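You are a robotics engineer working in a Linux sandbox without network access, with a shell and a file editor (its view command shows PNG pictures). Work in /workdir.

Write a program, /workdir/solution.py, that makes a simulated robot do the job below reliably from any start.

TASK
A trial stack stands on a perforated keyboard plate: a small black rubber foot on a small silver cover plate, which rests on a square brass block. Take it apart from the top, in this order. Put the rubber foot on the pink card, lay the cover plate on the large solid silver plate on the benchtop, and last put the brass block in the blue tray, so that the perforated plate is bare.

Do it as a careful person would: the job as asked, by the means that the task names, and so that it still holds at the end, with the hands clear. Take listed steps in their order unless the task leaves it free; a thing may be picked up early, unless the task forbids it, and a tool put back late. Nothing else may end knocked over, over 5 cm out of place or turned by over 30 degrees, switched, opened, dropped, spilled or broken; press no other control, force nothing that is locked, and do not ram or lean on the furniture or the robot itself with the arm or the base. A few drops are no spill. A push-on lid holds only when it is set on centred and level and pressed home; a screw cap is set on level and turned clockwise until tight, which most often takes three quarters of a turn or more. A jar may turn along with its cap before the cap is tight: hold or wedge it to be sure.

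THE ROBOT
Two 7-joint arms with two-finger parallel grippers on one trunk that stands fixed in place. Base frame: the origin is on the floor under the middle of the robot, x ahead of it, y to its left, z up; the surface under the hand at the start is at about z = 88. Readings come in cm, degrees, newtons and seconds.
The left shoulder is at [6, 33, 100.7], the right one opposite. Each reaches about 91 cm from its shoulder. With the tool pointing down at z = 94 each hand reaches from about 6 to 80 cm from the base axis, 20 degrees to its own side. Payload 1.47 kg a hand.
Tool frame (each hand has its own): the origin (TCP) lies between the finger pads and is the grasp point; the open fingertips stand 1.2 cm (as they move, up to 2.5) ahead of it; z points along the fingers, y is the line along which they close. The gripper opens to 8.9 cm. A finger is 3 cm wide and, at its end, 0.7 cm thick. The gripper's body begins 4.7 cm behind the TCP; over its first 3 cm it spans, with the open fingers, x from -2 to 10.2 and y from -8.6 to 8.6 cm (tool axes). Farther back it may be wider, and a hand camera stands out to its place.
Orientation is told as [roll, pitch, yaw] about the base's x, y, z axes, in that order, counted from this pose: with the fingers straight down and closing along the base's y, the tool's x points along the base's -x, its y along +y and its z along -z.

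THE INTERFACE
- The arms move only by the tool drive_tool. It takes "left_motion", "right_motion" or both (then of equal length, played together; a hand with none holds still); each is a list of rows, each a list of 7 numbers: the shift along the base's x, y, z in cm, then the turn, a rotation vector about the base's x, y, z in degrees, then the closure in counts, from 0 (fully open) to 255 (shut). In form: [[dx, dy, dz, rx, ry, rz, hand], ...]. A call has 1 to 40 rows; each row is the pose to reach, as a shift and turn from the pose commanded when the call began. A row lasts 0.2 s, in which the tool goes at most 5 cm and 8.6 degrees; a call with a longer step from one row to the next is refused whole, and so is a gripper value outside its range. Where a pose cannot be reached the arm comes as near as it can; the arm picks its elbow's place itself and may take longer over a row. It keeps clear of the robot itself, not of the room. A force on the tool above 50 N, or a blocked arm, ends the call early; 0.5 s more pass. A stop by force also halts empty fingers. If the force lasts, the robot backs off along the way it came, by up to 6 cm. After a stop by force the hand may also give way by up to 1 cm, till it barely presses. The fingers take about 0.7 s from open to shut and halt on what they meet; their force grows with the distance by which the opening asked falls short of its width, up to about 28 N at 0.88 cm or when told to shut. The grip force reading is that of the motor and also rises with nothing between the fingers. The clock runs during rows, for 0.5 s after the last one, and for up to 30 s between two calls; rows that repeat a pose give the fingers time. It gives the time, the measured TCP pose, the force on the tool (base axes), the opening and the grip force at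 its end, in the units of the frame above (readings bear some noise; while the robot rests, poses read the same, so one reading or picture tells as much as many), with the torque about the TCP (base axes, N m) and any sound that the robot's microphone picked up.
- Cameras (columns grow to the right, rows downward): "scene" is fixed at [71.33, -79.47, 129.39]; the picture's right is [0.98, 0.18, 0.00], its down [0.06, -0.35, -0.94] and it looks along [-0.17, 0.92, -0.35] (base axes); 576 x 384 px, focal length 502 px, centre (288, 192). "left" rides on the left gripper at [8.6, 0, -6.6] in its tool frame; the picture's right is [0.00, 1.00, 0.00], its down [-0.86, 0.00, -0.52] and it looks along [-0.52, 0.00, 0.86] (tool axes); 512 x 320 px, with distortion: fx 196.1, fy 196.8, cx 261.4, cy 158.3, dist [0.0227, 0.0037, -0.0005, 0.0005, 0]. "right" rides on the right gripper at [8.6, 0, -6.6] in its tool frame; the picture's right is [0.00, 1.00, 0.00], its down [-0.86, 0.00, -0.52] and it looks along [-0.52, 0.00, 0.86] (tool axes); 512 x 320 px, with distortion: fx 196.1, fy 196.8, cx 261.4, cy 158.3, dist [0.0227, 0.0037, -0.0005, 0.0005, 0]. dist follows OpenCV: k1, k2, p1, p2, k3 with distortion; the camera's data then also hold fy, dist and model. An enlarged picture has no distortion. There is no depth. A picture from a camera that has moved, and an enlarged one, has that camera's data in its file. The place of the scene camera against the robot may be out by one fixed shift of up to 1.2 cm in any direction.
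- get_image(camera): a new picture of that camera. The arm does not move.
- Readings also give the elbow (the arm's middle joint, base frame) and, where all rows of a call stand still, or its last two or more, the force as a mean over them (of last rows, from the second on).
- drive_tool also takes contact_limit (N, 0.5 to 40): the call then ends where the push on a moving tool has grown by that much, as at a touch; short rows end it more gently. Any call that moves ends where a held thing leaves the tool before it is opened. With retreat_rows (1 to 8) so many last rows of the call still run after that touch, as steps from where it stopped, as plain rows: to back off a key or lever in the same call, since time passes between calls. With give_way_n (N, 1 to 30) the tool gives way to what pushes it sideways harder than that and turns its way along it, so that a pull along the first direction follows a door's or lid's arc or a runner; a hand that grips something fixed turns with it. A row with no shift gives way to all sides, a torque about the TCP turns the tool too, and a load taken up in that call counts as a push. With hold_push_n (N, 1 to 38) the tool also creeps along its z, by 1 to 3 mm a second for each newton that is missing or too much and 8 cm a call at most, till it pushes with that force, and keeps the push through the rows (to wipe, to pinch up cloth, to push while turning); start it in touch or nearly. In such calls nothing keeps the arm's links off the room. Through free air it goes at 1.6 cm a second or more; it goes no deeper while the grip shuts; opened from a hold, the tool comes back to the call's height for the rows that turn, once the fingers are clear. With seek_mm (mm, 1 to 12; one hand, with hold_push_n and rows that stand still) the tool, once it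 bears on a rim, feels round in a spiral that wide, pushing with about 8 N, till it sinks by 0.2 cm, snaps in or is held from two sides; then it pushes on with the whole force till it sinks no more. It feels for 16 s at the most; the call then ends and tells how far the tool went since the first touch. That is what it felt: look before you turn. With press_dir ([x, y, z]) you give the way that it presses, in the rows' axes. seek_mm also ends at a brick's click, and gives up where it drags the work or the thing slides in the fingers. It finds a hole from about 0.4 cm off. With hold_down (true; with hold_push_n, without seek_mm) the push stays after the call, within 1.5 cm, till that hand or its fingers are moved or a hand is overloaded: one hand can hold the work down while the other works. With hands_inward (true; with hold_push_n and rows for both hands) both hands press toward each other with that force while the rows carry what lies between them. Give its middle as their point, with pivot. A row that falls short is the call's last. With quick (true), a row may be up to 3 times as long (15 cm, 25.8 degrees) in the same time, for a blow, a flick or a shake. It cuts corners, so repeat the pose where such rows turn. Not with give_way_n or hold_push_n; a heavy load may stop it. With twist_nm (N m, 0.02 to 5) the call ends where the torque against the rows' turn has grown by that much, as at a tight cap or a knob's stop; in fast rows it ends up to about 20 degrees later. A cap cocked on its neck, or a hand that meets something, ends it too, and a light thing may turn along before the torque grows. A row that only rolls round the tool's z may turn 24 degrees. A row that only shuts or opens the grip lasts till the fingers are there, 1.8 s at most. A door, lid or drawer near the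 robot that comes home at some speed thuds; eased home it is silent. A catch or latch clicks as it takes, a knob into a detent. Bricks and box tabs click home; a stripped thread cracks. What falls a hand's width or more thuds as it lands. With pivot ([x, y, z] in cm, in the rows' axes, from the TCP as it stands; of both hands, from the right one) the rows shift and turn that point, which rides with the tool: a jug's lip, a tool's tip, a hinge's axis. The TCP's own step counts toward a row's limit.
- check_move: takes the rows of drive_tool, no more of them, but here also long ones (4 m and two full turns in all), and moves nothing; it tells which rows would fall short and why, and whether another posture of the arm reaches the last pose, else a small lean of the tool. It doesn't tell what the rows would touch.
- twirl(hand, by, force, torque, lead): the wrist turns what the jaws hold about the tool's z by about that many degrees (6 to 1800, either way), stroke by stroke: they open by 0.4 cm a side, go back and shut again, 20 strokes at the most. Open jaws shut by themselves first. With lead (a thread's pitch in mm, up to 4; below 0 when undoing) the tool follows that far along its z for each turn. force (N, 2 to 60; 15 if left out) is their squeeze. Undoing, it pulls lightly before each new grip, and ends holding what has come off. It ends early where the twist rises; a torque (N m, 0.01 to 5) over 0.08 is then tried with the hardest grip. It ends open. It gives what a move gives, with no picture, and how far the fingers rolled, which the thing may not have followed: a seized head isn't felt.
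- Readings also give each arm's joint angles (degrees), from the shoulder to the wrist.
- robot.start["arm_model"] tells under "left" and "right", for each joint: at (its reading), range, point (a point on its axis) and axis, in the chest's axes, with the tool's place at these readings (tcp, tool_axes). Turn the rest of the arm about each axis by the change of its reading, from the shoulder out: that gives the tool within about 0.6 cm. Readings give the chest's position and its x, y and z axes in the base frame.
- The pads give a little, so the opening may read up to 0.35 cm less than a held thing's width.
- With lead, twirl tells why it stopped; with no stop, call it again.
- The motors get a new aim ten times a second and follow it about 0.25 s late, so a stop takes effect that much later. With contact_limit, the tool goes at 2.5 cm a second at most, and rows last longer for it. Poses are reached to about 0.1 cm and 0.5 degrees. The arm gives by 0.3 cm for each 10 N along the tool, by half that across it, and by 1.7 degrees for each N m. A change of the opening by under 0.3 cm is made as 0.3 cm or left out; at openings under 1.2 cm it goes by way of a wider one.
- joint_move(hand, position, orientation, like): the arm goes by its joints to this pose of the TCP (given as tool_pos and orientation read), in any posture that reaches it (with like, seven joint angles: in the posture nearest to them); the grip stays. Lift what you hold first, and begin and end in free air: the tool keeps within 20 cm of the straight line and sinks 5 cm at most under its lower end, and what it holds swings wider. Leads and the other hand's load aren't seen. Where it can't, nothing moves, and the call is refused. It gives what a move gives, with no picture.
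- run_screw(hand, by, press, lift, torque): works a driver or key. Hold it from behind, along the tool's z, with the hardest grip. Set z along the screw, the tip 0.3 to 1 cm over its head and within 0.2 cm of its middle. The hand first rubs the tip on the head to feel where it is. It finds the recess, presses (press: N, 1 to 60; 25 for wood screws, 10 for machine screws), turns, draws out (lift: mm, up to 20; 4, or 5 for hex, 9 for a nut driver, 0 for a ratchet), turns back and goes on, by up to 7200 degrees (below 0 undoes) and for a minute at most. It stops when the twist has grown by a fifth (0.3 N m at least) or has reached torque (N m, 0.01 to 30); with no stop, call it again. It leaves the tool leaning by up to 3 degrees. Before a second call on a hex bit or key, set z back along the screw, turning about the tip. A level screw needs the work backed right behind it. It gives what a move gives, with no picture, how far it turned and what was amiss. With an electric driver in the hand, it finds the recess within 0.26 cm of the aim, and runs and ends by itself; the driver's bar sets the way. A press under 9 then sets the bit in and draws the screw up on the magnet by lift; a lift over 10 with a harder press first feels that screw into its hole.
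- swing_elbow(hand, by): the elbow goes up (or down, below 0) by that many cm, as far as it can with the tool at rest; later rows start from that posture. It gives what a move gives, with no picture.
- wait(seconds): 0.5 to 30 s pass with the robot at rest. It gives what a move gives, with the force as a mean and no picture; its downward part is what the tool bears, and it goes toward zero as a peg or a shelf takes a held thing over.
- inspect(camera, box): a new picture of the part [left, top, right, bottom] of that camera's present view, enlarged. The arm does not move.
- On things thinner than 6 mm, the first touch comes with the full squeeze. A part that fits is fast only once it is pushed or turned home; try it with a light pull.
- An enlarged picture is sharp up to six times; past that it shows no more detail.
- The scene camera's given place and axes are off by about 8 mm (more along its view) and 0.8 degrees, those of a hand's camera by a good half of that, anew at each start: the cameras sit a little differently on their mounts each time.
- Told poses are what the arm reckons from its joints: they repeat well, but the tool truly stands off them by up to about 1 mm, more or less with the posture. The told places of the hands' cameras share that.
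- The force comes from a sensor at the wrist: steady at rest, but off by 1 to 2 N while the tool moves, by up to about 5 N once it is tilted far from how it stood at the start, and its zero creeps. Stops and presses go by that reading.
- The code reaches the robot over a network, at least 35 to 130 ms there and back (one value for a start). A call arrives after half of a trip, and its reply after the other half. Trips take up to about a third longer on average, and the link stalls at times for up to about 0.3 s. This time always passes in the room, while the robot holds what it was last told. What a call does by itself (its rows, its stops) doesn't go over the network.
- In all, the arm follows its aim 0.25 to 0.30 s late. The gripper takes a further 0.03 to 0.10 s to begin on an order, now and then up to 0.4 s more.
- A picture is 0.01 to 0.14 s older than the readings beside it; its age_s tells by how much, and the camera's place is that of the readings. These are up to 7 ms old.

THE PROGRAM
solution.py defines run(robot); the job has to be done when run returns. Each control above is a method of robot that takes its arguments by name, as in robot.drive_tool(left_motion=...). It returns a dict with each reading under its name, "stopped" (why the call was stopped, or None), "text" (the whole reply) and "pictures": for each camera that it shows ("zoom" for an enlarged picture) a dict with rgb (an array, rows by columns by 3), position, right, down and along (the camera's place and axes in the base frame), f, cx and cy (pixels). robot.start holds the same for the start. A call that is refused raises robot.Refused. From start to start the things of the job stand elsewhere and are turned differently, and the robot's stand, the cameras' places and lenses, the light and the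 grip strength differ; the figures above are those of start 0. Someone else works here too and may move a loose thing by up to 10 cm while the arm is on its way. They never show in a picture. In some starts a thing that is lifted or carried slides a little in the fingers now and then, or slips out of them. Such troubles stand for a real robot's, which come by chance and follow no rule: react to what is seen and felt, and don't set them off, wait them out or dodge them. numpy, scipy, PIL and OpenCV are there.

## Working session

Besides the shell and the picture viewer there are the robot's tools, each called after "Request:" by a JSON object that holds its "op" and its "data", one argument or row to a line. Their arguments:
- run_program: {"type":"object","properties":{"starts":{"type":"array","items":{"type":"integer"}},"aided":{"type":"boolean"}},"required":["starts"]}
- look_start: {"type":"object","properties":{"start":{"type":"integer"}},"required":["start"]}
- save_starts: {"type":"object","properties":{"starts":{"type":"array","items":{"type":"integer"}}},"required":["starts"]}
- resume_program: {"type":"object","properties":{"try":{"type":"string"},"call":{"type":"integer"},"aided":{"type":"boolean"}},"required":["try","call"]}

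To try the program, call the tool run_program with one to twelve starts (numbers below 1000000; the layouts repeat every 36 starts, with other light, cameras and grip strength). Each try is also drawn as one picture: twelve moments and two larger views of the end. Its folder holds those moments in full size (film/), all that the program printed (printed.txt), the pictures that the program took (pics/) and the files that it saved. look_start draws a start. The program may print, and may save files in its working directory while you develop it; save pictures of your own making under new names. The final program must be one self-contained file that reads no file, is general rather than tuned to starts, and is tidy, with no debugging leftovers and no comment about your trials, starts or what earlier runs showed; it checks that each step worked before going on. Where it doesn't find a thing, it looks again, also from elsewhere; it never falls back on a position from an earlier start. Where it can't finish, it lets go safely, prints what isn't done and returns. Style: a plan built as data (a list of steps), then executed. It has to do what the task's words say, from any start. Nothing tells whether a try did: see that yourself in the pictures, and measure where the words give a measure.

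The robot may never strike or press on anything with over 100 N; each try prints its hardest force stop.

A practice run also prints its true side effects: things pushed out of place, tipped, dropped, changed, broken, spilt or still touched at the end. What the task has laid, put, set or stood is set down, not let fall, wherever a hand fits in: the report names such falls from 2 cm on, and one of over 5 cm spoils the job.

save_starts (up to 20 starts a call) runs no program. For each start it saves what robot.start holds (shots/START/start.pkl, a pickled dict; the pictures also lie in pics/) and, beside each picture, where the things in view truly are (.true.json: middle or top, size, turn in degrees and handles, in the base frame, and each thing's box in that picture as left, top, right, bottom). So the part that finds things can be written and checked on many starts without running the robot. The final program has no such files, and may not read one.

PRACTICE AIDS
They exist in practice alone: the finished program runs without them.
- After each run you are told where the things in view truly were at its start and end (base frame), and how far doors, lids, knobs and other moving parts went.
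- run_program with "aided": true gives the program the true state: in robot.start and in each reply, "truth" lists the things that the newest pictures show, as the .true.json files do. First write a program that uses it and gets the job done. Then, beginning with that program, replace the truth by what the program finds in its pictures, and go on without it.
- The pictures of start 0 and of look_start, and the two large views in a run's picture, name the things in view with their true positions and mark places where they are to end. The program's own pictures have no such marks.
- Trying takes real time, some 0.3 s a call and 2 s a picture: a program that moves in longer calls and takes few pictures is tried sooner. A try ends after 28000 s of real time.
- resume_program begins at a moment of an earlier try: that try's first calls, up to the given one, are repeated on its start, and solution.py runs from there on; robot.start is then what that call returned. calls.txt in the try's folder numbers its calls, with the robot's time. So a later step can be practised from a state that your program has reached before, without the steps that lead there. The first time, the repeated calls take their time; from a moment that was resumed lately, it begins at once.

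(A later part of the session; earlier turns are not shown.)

View /workdir/v/scene0.png

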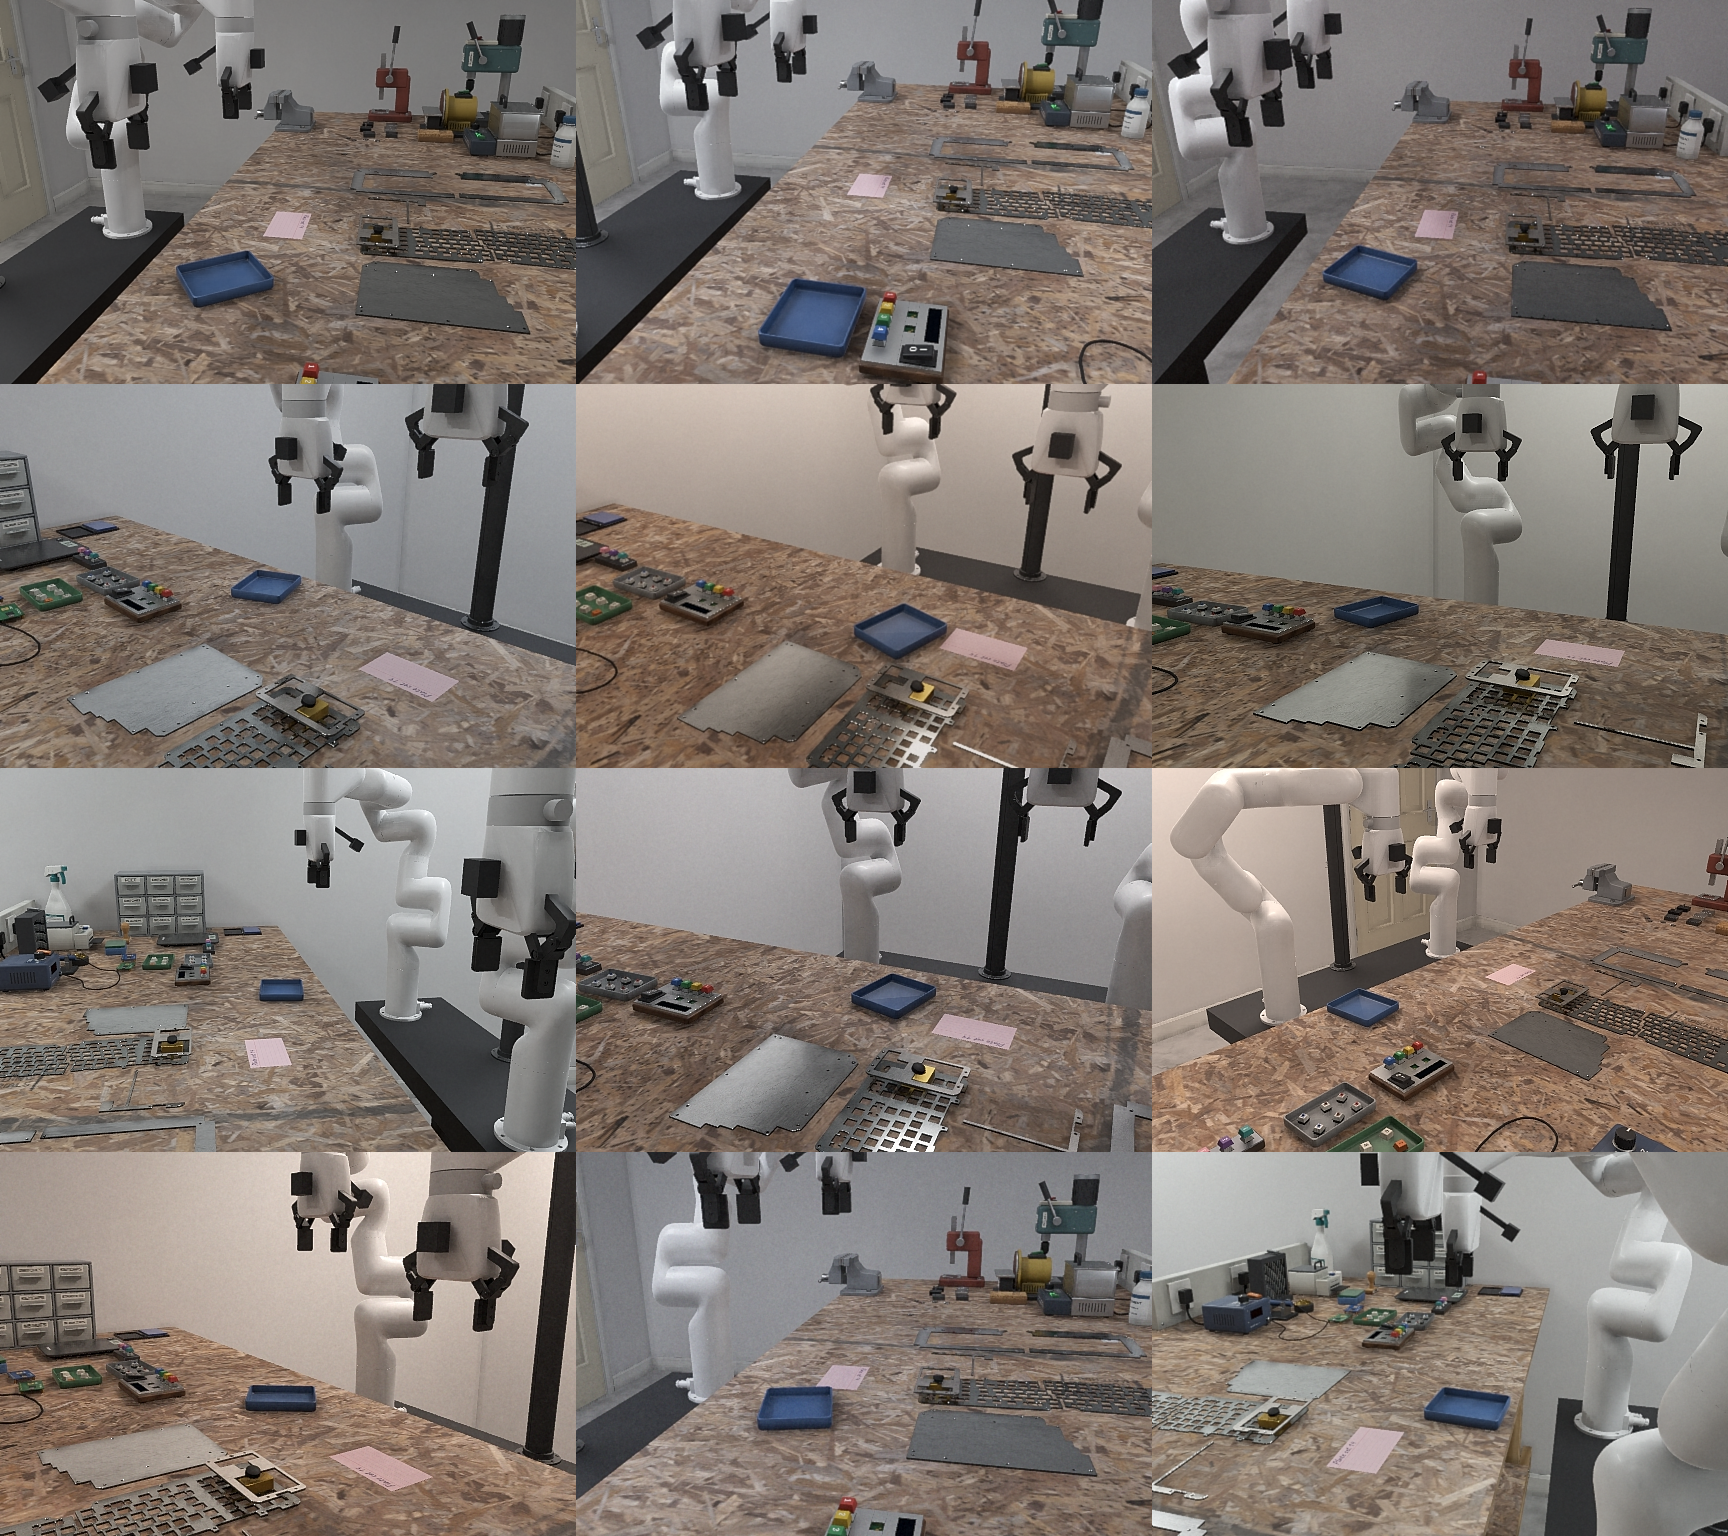

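View /workdir/v/a.png

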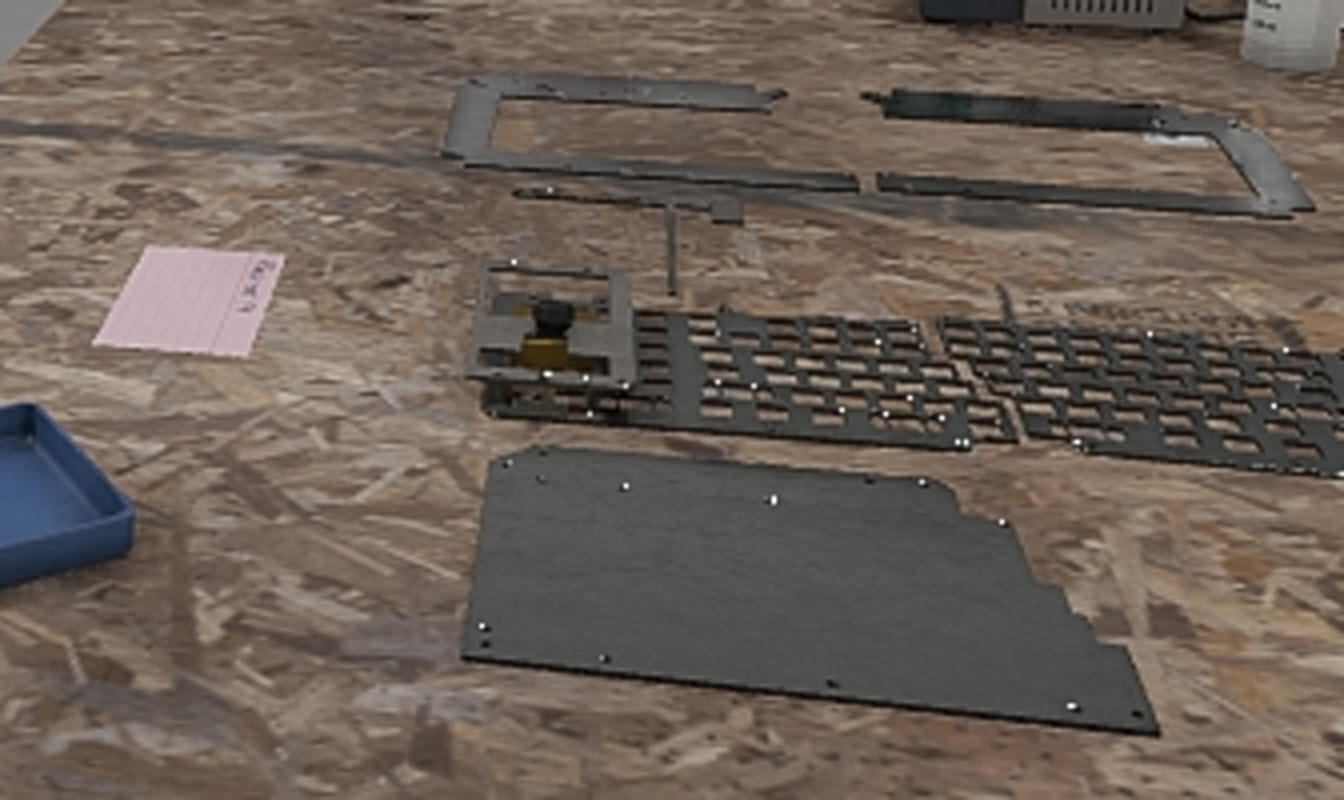

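```bash
cd /workdir; cat > tab.py <<'E'
import json,pickle,glob
allT={}
for s in range(36):
    T={}
    for c in ['scene','left','right']:
        for t in json.load(open(f'shots/{s}/pics/000_{c}.true.json'))['things']:
            if 'size' in t and 'centre' in t: T[t['name']]=t
    d=pickle.load(open(f'shots/{s}/start.pkl','rb'))
    f=lambda n:(T[n]['centre'],T[n]['yaw']) if n in T else None
    b=T['brass case foot']['centre']
    rel=lambda n:[round(T[n]['centre'][i]-b[i],1) for i in range(2)]+[T[n]['yaw'],T[n]['tilt']]
    print(s,'L',[round(x) for x in d['left_tool_pos']],'R',[round(x) for x in d['right_tool_pos']],'blk',f('brass case foot'),'tray',f('finished parts tray'),rel('rubber foot'),rel('index card'),rel('short base plate'))
    for n,t in T.items(): allT[n]=(rel(n),t['size'],t['foot_top_z'])
for n,v in allT.items(): print(n,v)
E
python3 tab.py
```

```text
0 L [42, 20, 110] R [36, -16, 111] blk ([71.5, 9.2, 89.0], -90.0) tray ([47.7, -11.4, 89.0], -143.0) [0.0, 0.2, -90.0, 16] [-18.0, 3.8, -90.0, 0] [9.2, -17.8, -91.0, 0]
1 L [35, 17, 111] R [35, -18, 113] blk ([71.5, 9.2, 89.0], -90.0) tray ([55.6, -35.8, 89.0], 89.0) [0.0, 0.2, -90.0, 16] [-18.0, 3.8, -90.0, 0] [9.2, -17.8, -91.0, 0]
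2 L [34, 19, 118] R [37, -12, 117] blk ([76.5, 14.2, 89.0], -90.0) tray ([49.8, -3.5, 89.0], -18.0) [0.0, 0.2, -90.0, 16] [-18.0, 3.8, -90.0, 0] [9.2, -17.8, -91.0, 0]
3 L [37, 14, 117] R [36, -16, 109] blk ([61.5, 9.2, 89.0], -90.0) tray ([34.6, -27.4, 89.0], 23.0) [0.0, 0.2, -90.0, 16] [-18.0, 3.8, -90.0, 0] [9.2, -17.8, -91.0, 0]
4 L [37, 13, 110] R [36, -16, 119] blk ([71.5, 4.2, 89.0], -90.0) tray ([56.8, -6.0, 89.0], 163.0) [0.0, 0.2, -90.0, 16] [-18.0, 3.8, -90.0, 0] [9.2, -17.8, -91.0, 0]
5 L [38, 8, 116] R [31, -24, 115] blk ([71.5, -0.8, 89.0], -90.0) tray ([51.0, -36.6, 89.0], -14.0) [0.0, 0.2, -90.0, 16] [-18.0, 3.8, -90.0, 0] [9.2, -17.8, -91.0, 0]
6 L [33, 63, 116] R [37, -12, 118] blk ([71.5, 14.3, 89.0], -90.0) tray ([45.3, -17.0, 89.0], 81.0) [0.0, 0.1, -90.0, 16] [-18.0, 3.7, -90.0, 0] [9.2, -17.8, -91.0, 0]
7 L [36, 16, 119] R [36, -16, 117] blk ([66.5, 4.2, 89.0], -90.0) tray ([43.2, -8.7, 89.0], 165.0) [0.0, 0.2, -90.0, 16] [-18.0, 3.8, -90.0, 0] [9.2, -17.8, -91.0, 0]
8 L [36, 15, 115] R [34, -18, 112] blk ([71.5, 4.2, 89.0], -90.0) tray ([41.2, -32.5, 89.0], -173.0) [0.0, 0.2, -90.0, 16] [-18.0, 3.8, -90.0, 0] [9.2, -17.8, -91.0, 0]
9 L [37, 13, 109] R [35, -18, 118] blk ([61.5, 4.2, 89.0], -90.0) tray ([39.2, -23.5, 89.0], -35.0) [0.0, 0.2, -90.0, 16] [-18.0, 3.8, -90.0, 0] [9.2, -17.8, -91.0, 0]
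10 L [41, 22, 119] R [36, -15, 119] blk ([61.5, 9.2, 89.0], -90.0) tray ([40.2, -4.8, 89.0], 104.0) [0.0, 0.2, -90.0, 16] [-18.0, 3.8, -90.0, 0] [9.2, -17.8, -91.0, 0]
11 L [34, 19, 118] R [36, -16, 110] blk ([61.5, 9.2, 89.0], -90.0) tray ([31.1, -3.2, 89.0], -5.0) [0.0, 0.2, -90.0, 16] [-18.0, 3.8, -90.0, 0] [9.2, -17.8, -91.0, 0]
12 L [36, 15, 118] R [37, -14, 112] blk ([61.5, 14.2, 89.0], -90.0) tray ([42.7, -23.6, 89.0], 82.0) [0.0, 0.2, -90.0, 16] [-18.0, 3.8, -90.0, 0] [9.2, -17.8, -91.0, 0]
13 L [34, 20, 114] R [38, -8, 119] blk ([61.5, 14.2, 89.0], -90.0) tray ([30.5, 13.1, 89.0], -146.0) [0.0, 0.2, -90.0, 16] [-18.0, 3.8, -90.0, 0] [9.2, -17.8, -91.0, 0]
14 L [38, 11, 113] R [33, -21, 117] blk ([61.5, 4.3, 89.0], -90.0) tray ([43.1, -27.0, 89.0], 147.0) [0.0, 0.1, -90.0, 16] [-18.0, 3.7, -90.0, 0] [9.2, -17.8, -91.0, 0]
15 L [36, 16, 114] R [36, -16, 113] blk ([61.5, 4.2, 89.0], -90.0) tray ([30.5, 1.0, 89.0], 39.0) [0.0, 0.2, -90.0, 16] [-18.0, 3.8, -90.0, 0] [9.2, -17.8, -91.0, 0]
16 L [37, 59, 112] R [34, -19, 118] blk ([66.5, 4.2, 89.0], -90.0) tray ([46.7, -20.6, 89.0], 71.0) [0.0, 0.2, -90.0, 16] [-18.0, 3.8, -90.0, 0] [9.2, -17.8, -91.0, 0]
17 L [37, 14, 110] R [34, -19, 117] blk ([66.5, 4.3, 89.0], -90.0) tray ([34.8, -24.3, 89.0], 15.0) [0.0, 0.1, -90.0, 16] [-18.0, 3.7, -90.0, 0] [9.2, -17.8, -91.0, 0]
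18 L [46, 65, 110] R [34, -19, 111] blk ([61.5, 4.2, 89.0], -90.0) tray ([29.6, -20.9, 89.0], 4.0) [0.0, 0.2, -90.0, 16] [-18.0, 3.8, -90.0, 0] [9.2, -17.8, -91.0, 0]
19 L [36, 14, 115] R [37, -12, 116] blk ([61.5, 9.2, 89.0], -90.0) tray ([38.6, -18.9, 89.0], 95.0) [0.0, 0.2, -90.0, 16] [-18.0, 3.8, -90.0, 0] [9.2, -17.8, -91.0, 0]
20 L [34, 19, 116] R [39, -5, 112] blk ([66.5, 19.2, 89.0], -90.0) tray ([41.2, -9.6, 89.0], -132.0) [0.0, 0.2, -90.0, 16] [-18.0, 3.8, -90.0, 0] [9.2, -17.8, -91.0, 0]
21 L [36, 16, 111] R [37, -13, 113] blk ([66.5, 14.2, 89.0], -90.0) tray ([40.8, -19.7, 89.0], -35.0) [0.0, 0.2, -90.0, 16] [-18.0, 3.8, -90.0, 0] [9.2, -17.8, -91.0, 0]
22 L [34, 19, 113] R [38, -11, 117] blk ([66.5, 9.3, 89.0], -90.0) tray ([47.7, -8.3, 89.0], 81.0) [0.0, 0.1, -90.0, 16] [-18.0, 3.7, -90.0, 0] [9.2, -17.8, -91.0, 0]
23 L [37, 13, 112] R [35, -17, 113] blk ([61.5, -0.8, 89.0], -90.0) tray ([35.8, -12.4, 89.0], -6.0) [0.0, 0.2, -90.0, 16] [-18.0, 3.8, -90.0, 0] [9.2, -17.8, -91.0, 0]
24 L [37, 13, 120] R [35, -17, 113] blk ([66.5, 9.2, 89.0], -90.0) tray ([48.4, -15.3, 89.0], -35.0) [0.0, 0.2, -90.0, 16] [-18.0, 3.8, -90.0, 0] [9.2, -17.8, -91.0, 0]
25 L [38, 9, 111] R [40, -23, 110] blk ([71.5, -0.8, 89.0], -90.0) tray ([53.8, -16.1, 89.0], -102.0) [0.0, 0.2, -90.0, 16] [-18.0, 3.8, -90.0, 0] [9.2, -17.8, -91.0, 0]
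26 L [33, 21, 118] R [37, -12, 109] blk ([61.5, 9.2, 89.0], -90.0) tray ([30.7, 3.3, 89.0], -23.0) [0.0, 0.2, -90.0, 16] [-18.0, 3.8, -90.0, 0] [9.2, -17.8, -91.0, 0]
27 L [36, 16, 109] R [36, -15, 119] blk ([66.5, 9.2, 89.0], -90.0) tray ([51.4, -19.3, 89.0], 82.0) [0.0, 0.2, -90.0, 16] [-18.0, 3.8, -90.0, 0] [9.2, -17.8, -91.0, 0]
28 L [41, 22, 114] R [36, -15, 116] blk ([66.5, 9.2, 89.0], -90.0) tray ([39.4, -4.4, 89.0], 110.0) [0.0, 0.2, -90.0, 16] [-18.0, 3.8, -90.0, 0] [9.2, -17.8, -91.0, 0]
29 L [37, 13, 118] R [35, -17, 110] blk ([61.5, 4.2, 89.0], -90.0) tray ([31.2, -28.7, 89.0], -142.0) [0.0, 0.2, -90.0, 16] [-18.0, 3.8, -90.0, 0] [9.2, -17.8, -91.0, 0]
30 L [37, 12, 117] R [35, -18, 116] blk ([61.5, 4.2, 89.0], -90.0) tray ([34.2, -23.8, 89.0], -114.0) [0.0, 0.2, -90.0, 16] [-18.0, 3.8, -90.0, 0] [9.2, -17.8, -91.0, 0]
31 L [33, 62, 112] R [37, -14, 114] blk ([61.5, 14.2, 89.0], -90.0) tray ([28.8, -21.2, 89.0], -74.0) [0.0, 0.2, -90.0, 16] [-18.0, 3.8, -90.0, 0] [9.2, -17.8, -91.0, 0]
32 L [36, 16, 111] R [35, -18, 118] blk ([61.5, 4.2, 89.0], -90.0) tray ([40.8, -12.9, 89.0], -22.0) [0.0, 0.2, -90.0, 16] [-18.0, 3.8, -90.0, 0] [9.2, -17.8, -91.0, 0]
33 L [34, 62, 117] R [38, -10, 118] blk ([71.5, 14.2, 89.0], -90.0) tray ([51.9, -21.0, 89.0], 139.0) [0.0, 0.2, -90.0, 16] [-18.0, 3.8, -90.0, 0] [9.2, -17.8, -91.0, 0]
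34 L [36, 15, 109] R [41, -21, 109] blk ([71.5, 9.3, 89.0], -90.0) tray ([57.5, -23.4, 89.0], 93.0) [0.0, 0.1, -90.0, 16] [-18.0, 3.7, -90.0, 0] [9.2, -17.8, -91.0, 0]
35 L [33, 21, 115] R [37, -12, 112] blk ([61.5, 14.2, 89.0], -90.0) tray ([37.1, -13.0, 89.0], 121.0) [0.0, 0.2, -90.0, 16] [-18.0, 3.8, -90.0, 0] [9.2, -17.8, -91.0, 0]
rubber foot ([0.0, 0.2, -90.0, 16], [2.0, 2.0, 0.8], [89.7, 91.0])
index card ([-18.0, 3.8, -90.0, 0], [12.7, 7.6, 0.0], [88.0, 88.0])
arrow key cover plate ([0.0, 0.1, -90.0, 0], [13.5, 7.4, 0.3], [89.7, 90.0])
short base plate ([9.2, -17.8, -91.0, 0], [16.7, 23.4, 0.3], [88.0, 88.3])
brass case foot ([0.0, 0.0, -90.0, 0], [4.0, 4.0, 1.4], [88.3, 89.7])
finished parts tray ([-24.4, -27.2, 121.0, 0], [13.0, 11.0, 2.0], [88.0, 90.0])
divider strip ([3.5, 15.1, -91.0, 0], [13.6, 12.9, 0.3], [88.0, 88.3])
key tester ([-3.5, -47.2, -90.0, 0], [13.0, 9.6, 2.8], [88.0, 90.8])
number-pad switch plate ([8.5, 0.2, -89.0, 0], [13.7, 23.1, 0.3], [88.0, 88.3])
red-stem key switch ([-6.8, -60.7, -66.0, 0], [1.6, 1.6, 1.5], [88.4, 89.9])
aluminium offcut ([-11.3, 57.3, -26.0, 0], [1.4, 1.4, 0.3], [88.0, 88.3])
five-light frame plate ([4.9, 34.8, -91.0, 0], [19.1, 24.4, 0.3], [88.0, 88.3])
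steel case foot ([2.5, 81.8, -90.0, 0], [4.0, 4.0, 1.5], [88.0, 89.5])
black dowel block ([-6.5, 88.8, -90.0, 0], [4.0, 4.0, 1.4], [88.0, 89.4])
```

```bash
cd /workdir; cat > solution.py <<'E'
import numpy as np, cv2, pickle
from scipy.spatial.transform import Rotation as Rot
R0=np.diag([-1.,1,-1])
def pose(r,h):
    return np.array(r[h+'_tool_pos'],float), Rot.from_euler('xyz',r[h+'_orientation'],degrees=True)
def run(robot):
    st={'r':robot.start}
    def go(h,p,e,g=0):
        p0,q0=pose(st['r'],h)
        d=np.array(p)-p0; rv=(Rot.from_euler('xyz',e,degrees=True)*q0.inv()).as_rotvec(degrees=True)
        n=int(max(np.linalg.norm(d)/3,np.linalg.norm(rv)/6,3))+1
        rows=[[*(d*k/n),*(rv*k/n),g] for k in range(1,n+1)]
        rows=[[float(x) for x in r] for r in rows]
        print(robot.check_move(**{h+'_motion':rows})['text'])
        r=robot.drive_tool(**{h+'_motion':rows+rows[-1:]}); st['r']=r
        print(r['text']); print(list(r.keys()), list(r['pictures'].keys()))
    def zoom(h,P,w):
        r=robot.get_image(camera=h); c=r['pictures'][h]
        v=np.array(P)-c['position']; z=v@c['along']
        u=c['cx']+c['f']*(v@c['right'])/z; vv=c['cy']+c['f']*(v@c['down'])/z
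        r=robot.inspect(camera=h,box=[int(u-w),int(vv-w*.625),int(u+w),int(vv+w*.625)])
        print(r['text'],{k:(v.shape if k=='rgb' else v) for k,v in r['pictures']['zoom'].items()})
    S=[71.5,9.3,90]
    go('left',[66,9.3,104],[0,0,0]); zoom('left',S,70)
    go('left',[72,9.3,100],[0,-10,0]); zoom('left',S,100); zoom('left',S,43)
    go('left',[70,7,100],[0,0,-90]); zoom('left',S,100); zoom('left',S,43)
    for g in (60,120,180,220,255):
        go('left',[70,7,100],[0,0,-90],g)
    robot.inspect(camera='scene',box=[330,180,430,260])
E
```

```text
(no output)
```

Request:
{"op": "run_program", "data": {
  "starts": [0],
  "aided": true
}}

```text
start 0: the program ran to its end; ended at 14 s after 27 calls; force stops 0; side effects: none; picture: runs/003_start0/film.png
truly, at the start (base frame, cm): rubber foot middle [71.5, 9.4, 90.4], turned -90.0 degrees; index card middle [53.5, 13.0, 88.0], turned -90.0 degrees; arrow key cover plate middle [71.5, 9.3, 89.9], turned -90.0 degrees; short base plate middle [80.7, -8.6, 88.1], turned -91.0 degrees; brass case foot middle [71.5, 9.2, 89.0], turned -90.0 degrees; finished parts tray top [47.7, -11.4, 88.3], turned -143.0 degrees; finished parts tray middle [47.7, -11.4, 89.0], turned -143.0 degrees; red test key middle [65.0, -33.6, 91.5], slid to -0.0 (shut 0.0, open 0.4); yellow test key middle [65.0, -36.0, 91.5], slid to -0.0 (shut 0.0, open 0.4); divider strip middle [75.0, 24.3, 88.1], turned -91.0 degrees; key tester middle [68.0, -38.0, 89.4], turned -90.0 degrees; number-pad switch plate middle [80.0, 9.4, 88.1], turned -89.0 degrees
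truly, at the end (base frame, cm): rubber foot middle [71.5, 9.4, 90.4], turned -90.0 degrees; index card middle [53.5, 13.0, 88.0], turned -90.0 degrees; arrow key cover plate middle [71.5, 9.3, 89.9], turned -90.0 degrees; short base plate middle [80.7, -8.6, 88.1], turned -91.0 degrees; brass case foot middle [71.5, 9.2, 89.0], turned -90.0 degrees; finished parts tray top [47.7, -11.4, 88.3], turned -143.0 degrees; number-pad switch plate middle [80.0, 9.4, 88.1], turned -89.0 degrees; divider strip middle [75.0, 24.3, 88.1], turned -91.0 degrees; finished parts tray middle [47.7, -11.4, 89.0], turned -143.0 degrees; arrow-side switch plate middle [102.1, 10.0, 88.1], turned -92.0 degrees; five-light frame plate middle [76.4, 44.0, 88.2], turned -91.0 degrees; red test key middle [65.0, -33.6, 91.5], slid to -0.0 (shut 0.0, open 0.4); yellow test key middle [65.0, -36.0, 91.5], slid to -0.0 (shut 0.0, open 0.4); key tester middle [68.0, -38.0, 89.4], turned -90.0 degrees
truly, parts that move: red test key slides from 0 (shut) to 4 (open) mm: -0 at the start, -0 to -0 on the way, -0 at the end; yellow test key slides from 0 (shut) to 4 (open) mm: -0 at the start, -0 to -0 on the way, -0 at the end
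e: [0.04, 0.02, 0.0]
right_finger_gap: 8.88
right_gripper_force: 0.0
right_joint angles: [56.6, -28.5, -19.9, 118.6, -9.3, 88.5, -140.8]
right_elbow: [2.19, -42.0, 128.81]
left joints allow a turn about the tool's z of: [0.0, -350.0]
chest position: [0.01, 0.01, 100.7]
chest axes: [[1.0, 0.0, 0.0], [0.0, 1.0, 0.0], [0.0, 0.0, 1.0]]
['stopped', 'text', 't', 'left_tool_pos', 'left_orientation', 'left_force', 'left_wrist_torque', 'left_finger_gap', 'left_gripper_force', 'left_joint angles', 'left_elbow', 'left hand out of reach, approached as far as the arm can', 'right_tool_pos', 'right_orientation', 'right_force', 'right_wrist_torque', 'right_finger_gap', 'right_gripper_force', 'right_joint angles', 'right_elbow', "left joints allow a turn about the tool's z of", 'chest position', 'chest axes', 'truth', 'pictures'] []
left hand would fall short: row 1, 2, 3, 4, 5, 6, 7, 8, 9 (row 1: joint 1, 7 at its end (1 is at the shoulder); short by 0.1 cm and 6.0 degrees; no clear posture reaches the last pose from here; it does with the tool turned by [0.0, -15.0, 0.0] degrees about the base axes)
t: 13.5
left_tool_pos: [70.6, 8.37, 99.86]
left_orientation: [2.2, -6.5, -37.8]
left_force: [0.1, 0.2, 0.1]
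left_wrist_torque: [-0.02, 0.02, 0.0]
left_finger_gap: 0.0
left_gripper_force: 22.4
left_joint angles: [175.2, -76.1, -68.7, 46.8, -97.2, 108.7, -175.2]
left_elbow: [34.32, 30.48, 109.6]
left hand out of reach, approached as far as the arm can: row 1 (row 1: joint 1, 7 at its end (1 is at the shoulder); short by 0.1 cm and 6.0 degrees)
right_tool_pos: [35.52, -16.43, 110.82]
right_orientation: [0.0, 0.0, 0.0]
right_force: [0.0, 0.1, -0.4]
right_wrist_torque: [-0.02, 0.0, 0.0]
right_finger_gap: 8.88
right_gripper_force: 0.1
right_joint angles: [56.6, -28.5, -19.9, 118.6, -9.3, 88.5, -140.8]
right_elbow: [2.19, -42.0, 128.81]
left joints allow a turn about the tool's z of: [0.0, -350.0]
chest position: [0.01, 0.01, 100.7]
chest axes: [[1.0, 0.0, 0.0], [0.0, 1.0, 0.0], [0.0, 0.0, 1.0]]
['stopped', 'text', 't', 'left_tool_pos', 'left_orientation', 'left_force', 'left_wrist_torque', 'left_finger_gap', 'left_gripper_force', 'left_joint angles', 'left_elbow', 'left hand out of reach, approached as far as the arm can', 'right_tool_pos', 'right_orientation', 'right_force', 'right_wrist_torque', 'right_finger_gap', 'right_gripper_force', 'right_joint angles', 'right_elbow', "left joints allow a turn about the tool's z of", 'chest position', 'chest axes', 'truth', 'pictures'] []
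```

```bash
cd /workdir/runs/003_start0; ls . pics film; cat calls.txt | cut -c1-200; grep -v '^right_\|^chest\|^\[' printed.txt | cut -c1-600 | head -120
```

```text
.:
calls.txt
film
film.png
pics
printed.txt
solution.py

film:
00_0s.png
01_0s.png
02_5s.png
03_5s.png
04_5s.png
05_5s.png
06_11s.png
07_11s.png
08_11s.png
09_11s.png
10_14s.png
11_14s.png

pics:
000_left.json
000_left.png
000_right.json
000_right.png
000_scene.json
000_scene.png
003_left.json
003_left.png
004_zoom.json
004_zoom.png
007_left.json
007_left.png
008_zoom.json
008_zoom.png
010_left.json
010_left.png
011_zoom.json
011_zoom.png
014_left.json
014_left.png
015_zoom.json
015_zoom.png
016_left.json
016_left.png
017_zoom.json
017_zoom.png
029_zoom.json
029_zoom.png
1 0.1 s check_move
2 3.1 s drive_tool
3 3.1 s get_image
4 3.2 s inspect
5 3.3 s check_move
6 4.9 s drive_tool
7 5.0 s get_image
8 5.0 s inspect
9 5.1 s get_image
10 5.1 s inspect
11 5.2 s check_move
12 7.0 s drive_tool
13 7.1 s get_image
14 7.1 s inspect
15 7.2 s get_image
16 7.3 s inspect
17 7.3 s check_move
18 8.3 s drive_tool
19 8.4 s check_move
20 9.8 s drive_tool
21 9.9 s check_move
22 11.2 s drive_tool
23 11.3 s check_move
24 12.1 s drive_tool
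25 12.2 s check_move
26 13.5 s drive_tool
27 13.6 s inspect
every row is in reach
t: 3.1
left_tool_pos: [65.93, 9.32, 103.93]
left_orientation: [0.0, 0.0, 0.0]
left_force: [-0.3, -0.1, 0.0]
left_wrist_torque: [0.02, -0.04, -0.01]
left_finger_gap: 8.88
left_gripper_force: 0.0
left_joint angles: [175.3, -57.9, -100.4, 44.1, -60.1, 106.1, -139.3]
left_elbow: [31.7, 29.91, 115.51]
left joints allow a turn about the tool's z of: [30.0, -310.0]
3.67 times; it has an f, cx and cy of its own {'position': array([ 57.34,   9.39, 110.63]), 'right': array([6.0e-04, 1.0e+00, 1.4e-03]), 'down': array([ 0.8563, -0.0012,  0.5166]), 'along': array([ 5.166e-01,  8.000e-04, -8.563e-01]), 'f': 719.4, 'cx': 261.2, 'cy': 119.0, 'age_s': 0.043, 'rgb': (320, 512, 3)}
every row is in reach
t: 4.9
left_tool_pos: [72.01, 9.27, 100.04]
left_orientation: [0.1, -10.0, 0.0]
left_force: [-0.1, 0.3, -0.1]
left_wrist_torque: [-0.04, -0.01, 0.0]
left_finger_gap: 8.88
left_gripper_force: 0.0
left_joint angles: [173.5, -61.5, -102.7, 48.3, -67.1, 92.5, -139.4]
left_elbow: [32.71, 30.9, 113.7]
left joints allow a turn about the tool's z of: [30.0, -310.0]
2.58 times; it has an f, cx and cy of its own {'position': array([ 62.33,   9.29, 105.16]), 'right': array([0.0011, 1.    , 0.0011]), 'down': array([ 0.7532, -0.0016,  0.6578]), 'along': array([ 6.578e-01,  1.000e-04, -7.532e-01]), 'f': 505.3, 'cx': 257.1, 'cy': 248.5, 'age_s': 0.047, 'rgb': (320, 512, 3)}
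5.96 times; it has an f, cx and cy of its own {'position': array([ 62.33,   9.3 , 105.17]), 'right': array([9.e-04, 1.e+00, 1.e-03]), 'down': array([ 0.753 , -0.0013,  0.658 ]), 'along': array([ 6.58e-01,  1.00e-04, -7.53e-01]), 'f': 1168.9, 'cx': 258.3, 'cy': 368.9, 'age_s': 0.034, 'rgb': (320, 512, 3)}
left hand would fall short: row 6, 7, 8, 9, 10, 11, 12, 13, 14, 15, 16 (row 6: joint 1 at its end (1 is at the shoulder); short by 0.2 cm and 3.0 degrees; no clear posture reaches the last pose from here; it does with the tool turned by [0.0, -15.0, 0.0] degrees about the base axes)
t: 7.0
left_tool_pos: [71.33, 8.75, 100.0]
left_orientation: [1.7, -6.9, -30.9]
left_force: [0.2, 0.5, 0.5]
left_wrist_torque: [-0.04, 0.03, -0.02]
left_finger_gap: 8.88
left_gripper_force: 0.1
left_joint angles: [175.1, -65.7, -94.1, 43.8, -72.8, 98.0, -170.9]
left_elbow: [33.21, 30.11, 112.39]
left hand out of reach, approached as far as the arm can: row 6 (row 6: joint 1 at its end (1 is at the shoulder); short by 0.2 cm and 3.0 degrees)
left joints allow a turn about the tool's z of: [0.0, -340.0]
2.58 times; it has an f, cx and cy of its own {'position': array([ 63.18,  13.42, 105.61]), 'right': array([0.5127, 0.8581, 0.0297]), 'down': array([ 0.6661, -0.4194,  0.6168]), 'along': array([ 0.5417, -0.2964, -0.7866]), 'f': 505.4, 'cx': 252.1, 'cy': 225.6, 'age_s': 0.029, 'rgb': (320, 512, 3)}
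5.96 times; it has an f, cx and cy of its own {'position': array([ 63.14,  13.38, 105.63]), 'right': array([0.5129, 0.858 , 0.0295]), 'down': array([ 0.6659, -0.4193,  0.617 ]), 'along': array([ 0.5418, -0.2968, -0.7863]), 'f': 1168.9, 'cx': 240.6, 'cy': 315.6, 'age_s': 0.026, 'rgb': (320, 512, 3)}
left hand would fall short: row 2, 3, 4, 5, 6, 7, 8, 9, 10 (row 2: joint 1, 7 at its end (1 is at the shoulder); short by 0.2 cm and 6.0 degrees; no clear posture reaches the last pose from here; it does with the tool turned by [0.0, -15.0, 0.0] degrees about the base axes)
t: 8.3
left_tool_pos: [71.0, 8.5, 99.99]
left_orientation: [2.1, -6.6, -36.6]
left_force: [-0.1, 0.2, 0.4]
left_wrist_torque: [-0.02, 0.0, 0.0]
left_finger_gap: 6.8
left_gripper_force: 0.0
left_joint angles: [175.3, -71.4, -79.5, 44.2, -86.8, 104.1, -175.1]
left_elbow: [33.79, 30.1, 110.9]
left hand out of reach, approached as far as the arm can: row 2 (row 2: joint 1, 7 at its end (1 is at the shoulder); short by 0.2 cm and 6.0 degrees)
left joints allow a turn about the tool's z of: [0.0, -350.0]
left hand would fall short: row 1, 2, 3, 4, 5, 6, 7, 8, 9 (row 1: joint 1, 7 at its end (1 is at the shoulder); short by 0.2 cm and 5.0 degrees; no clear posture reaches the last pose from here; it does with the tool turned by [0.0, -15.0, 0.0] degrees about the base axes)
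t: 9.8
left_tool_pos: [70.87, 8.51, 99.95]
left_orientation: [2.2, -6.5, -37.3]
left_force: [-0.1, 0.1, -0.3]
left_wrist_torque: [-0.02, -0.02, -0.01]
left_finger_gap: 4.68
left_gripper_force: 0.0
left_joint angles: [175.4, -73.9, -73.4, 45.0, -92.9, 106.7, -175.4]
left_elbow: [34.12, 30.2, 110.29]
left hand out of reach, approached as far as the arm can: row 1 (row 1: joint 1, 7 at its end (1 is at the shoulder); short by 0.2 cm and 5.0 degrees)
left joints allow a turn about the tool's z of: [0.0, -350.0]
left hand would fall short: row 1, 2, 3, 4, 5, 6, 7, 8, 9 (row 1: joint 1, 7 at its end (1 is at the shoulder); short by 0.2 cm and 6.0 degrees; no clear posture reaches the last pose from here; it does with the tool turned by [0.0, -15.0, 0.0] degrees about the base axes)
t: 11.2
left_tool_pos: [70.77, 8.48, 99.84]
left_orientation: [2.2, -6.5, -37.3]
left_force: [-0.1, 0.0, -0.1]
left_wrist_torque: [0.0, 0.0, 0.0]
left_finger_gap: 2.6
left_gripper_force: 0.1
left_joint angles: [175.4, -75.6, -69.7, 46.0, -96.4, 108.2, -175.1]
left_elbow: [34.19, 30.31, 109.81]
left hand out of reach, approached as far as the arm can: row 1 (row 1: joint 1, 7 at its end (1 is at the shoulder); short by 0.2 cm and 6.0 degrees)
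left joints allow a turn about the tool's z of: [0.0, -350.0]
left hand would fall short: row 1, 2, 3, 4, 5, 6, 7, 8, 9 (row 1: joint 1, 7 at its end (1 is at the shoulder); short by 0.1 cm and 6.0 degrees; no clear posture reaches the last pose from here; it does with the tool turned by [0.0, -15.0, 0.0] degrees about the base axes)
t: 12.1
left_tool_pos: [70.66, 8.45, 99.87]
left_orientation: [2.2, -6.5, -37.8]
left_force: [-0.2, 0.2, -0.1]
left_wrist_torque: [-0.02, -0.02, 0.0]
left_finger_gap: 1.2
left_gripper_force: 0.1
left_joint angles: [175.1, -75.7, -69.7, 46.6, -96.2, 108.2, -175.3]
left_elbow: [34.3, 30.5, 109.71]
left hand out of reach, approached as far as the arm can: row 1 (row 1: joint 1, 7 at its end (1 is at the shoulder); short by 0.1 cm and 6.0 degrees)
left joints allow a turn about the tool's z of: [0.0, -350.0]
left hand would fall short: row 1, 2, 3, 4, 5, 6, 7, 8, 9 (row 1: joint 1, 7 at its end (1 is at the shoulder); short by 0.1 cm and 6.0 degrees; no clear posture reaches the last pose from here; it does with the tool turned by [0.0, -15.0, 0.0] degrees about the base axes)
t: 13.5
left_tool_pos: [70.6, 8.37, 99.86]
left_orientation: [2.2, -6.5, -37.8]
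left_force: [0.1, 0.2, 0.1]
left_wrist_torque: [-0.02, 0.02, 0.0]
left_finger_gap: 0.0
left_gripper_force: 22.4
left_joint angles: [175.2, -76.1, -68.7, 46.8, -97.2, 108.7, -175.2]
left_elbow: [34.32, 30.48, 109.6]
left hand out of reach, approached as far as the arm can: row 1 (row 1: joint 1, 7 at its end (1 is at the shoulder); short by 0.1 cm and 6.0 degrees)
left joints allow a turn about the tool's z of: [0.0, -350.0]
```

View /workdir/runs/003_start0/film.png

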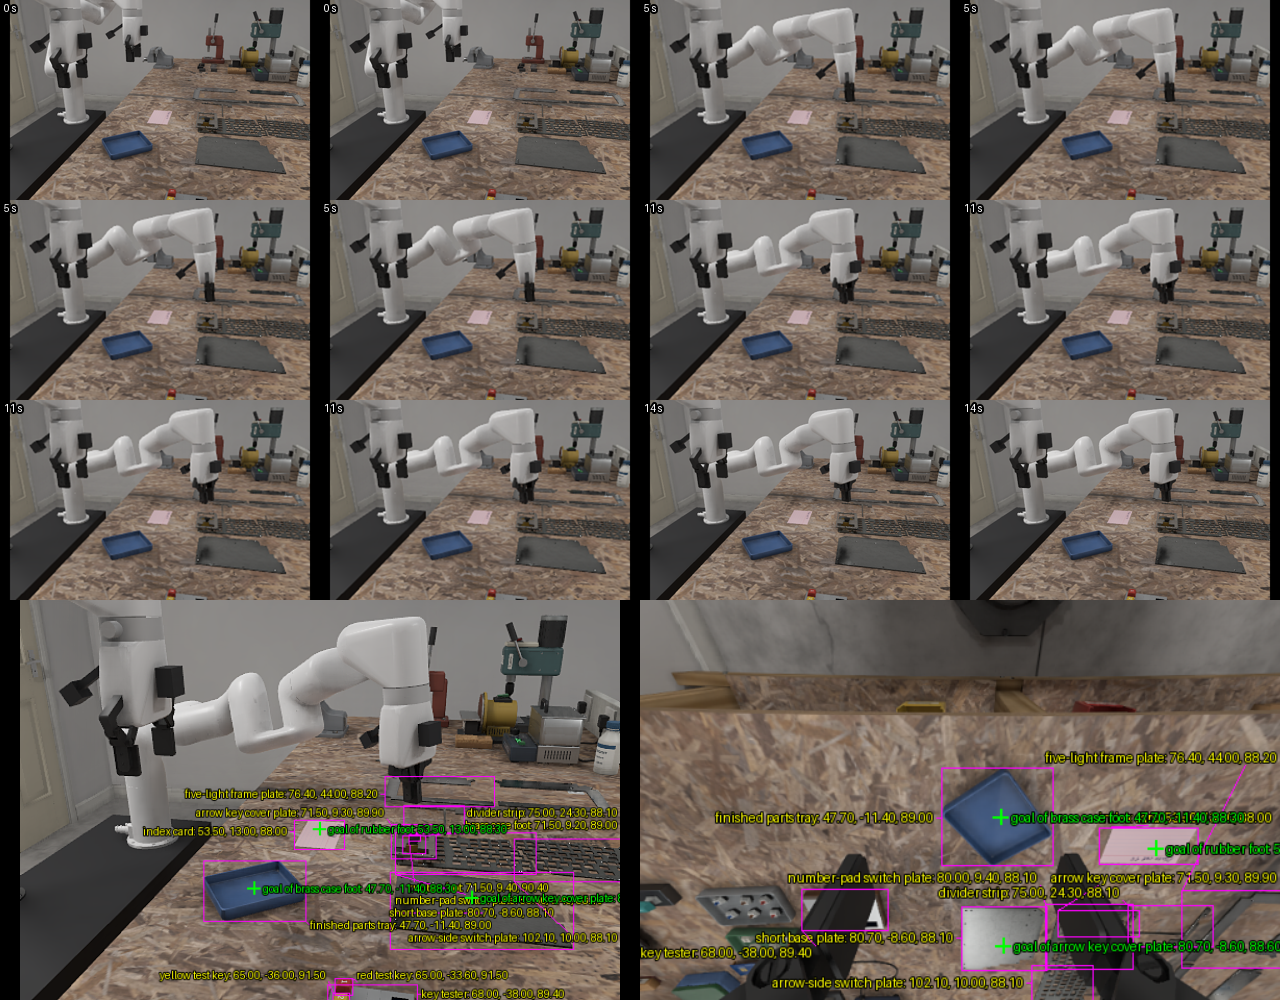

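```bash
cd /workdir; cat > mont.py <<'E'
import cv2,numpy as np,sys
def mont(files,out,cols=3,scale=1.0):
    ims=[cv2.imread(f) if isinstance(f,str) else f for f in files]
    H=max(i.shape[0] for i in ims);W=max(i.shape[1] for i in ims)
    o=[]
    for f,i in zip(files,ims):
        c=np.zeros((H,W,3),np.uint8);c[:i.shape[0],:i.shape[1]]=i
        c=cv2.resize(c,None,fx=scale,fy=scale,interpolation=cv2.INTER_CUBIC if scale>1 else cv2.INTER_AREA)
        if isinstance(f,str): cv2.putText(c,f[-34:],(3,12),0,0.4,(0,255,255),1)
        o.append(c)
    while len(o)%cols:o.append(np.zeros_like(o[0]))
    cv2.imwrite(out,np.vstack([np.hstack(o[i:i+cols]) for i in range(0,len(o),cols)]))
if __name__=='__main__':
    mont(sys.argv[4:],sys.argv[1],int(sys.argv[2]),float(sys.argv[3]))
E
P=runs/003_start0/pics; python3 mont.py v/a.png 2 1.6 $P/003_left.png $P/004_zoom.png $P/008_zoom.png $P/011_zoom.png $P/015_zoom.png $P/029_zoom.png
```

```text
(no output)
```

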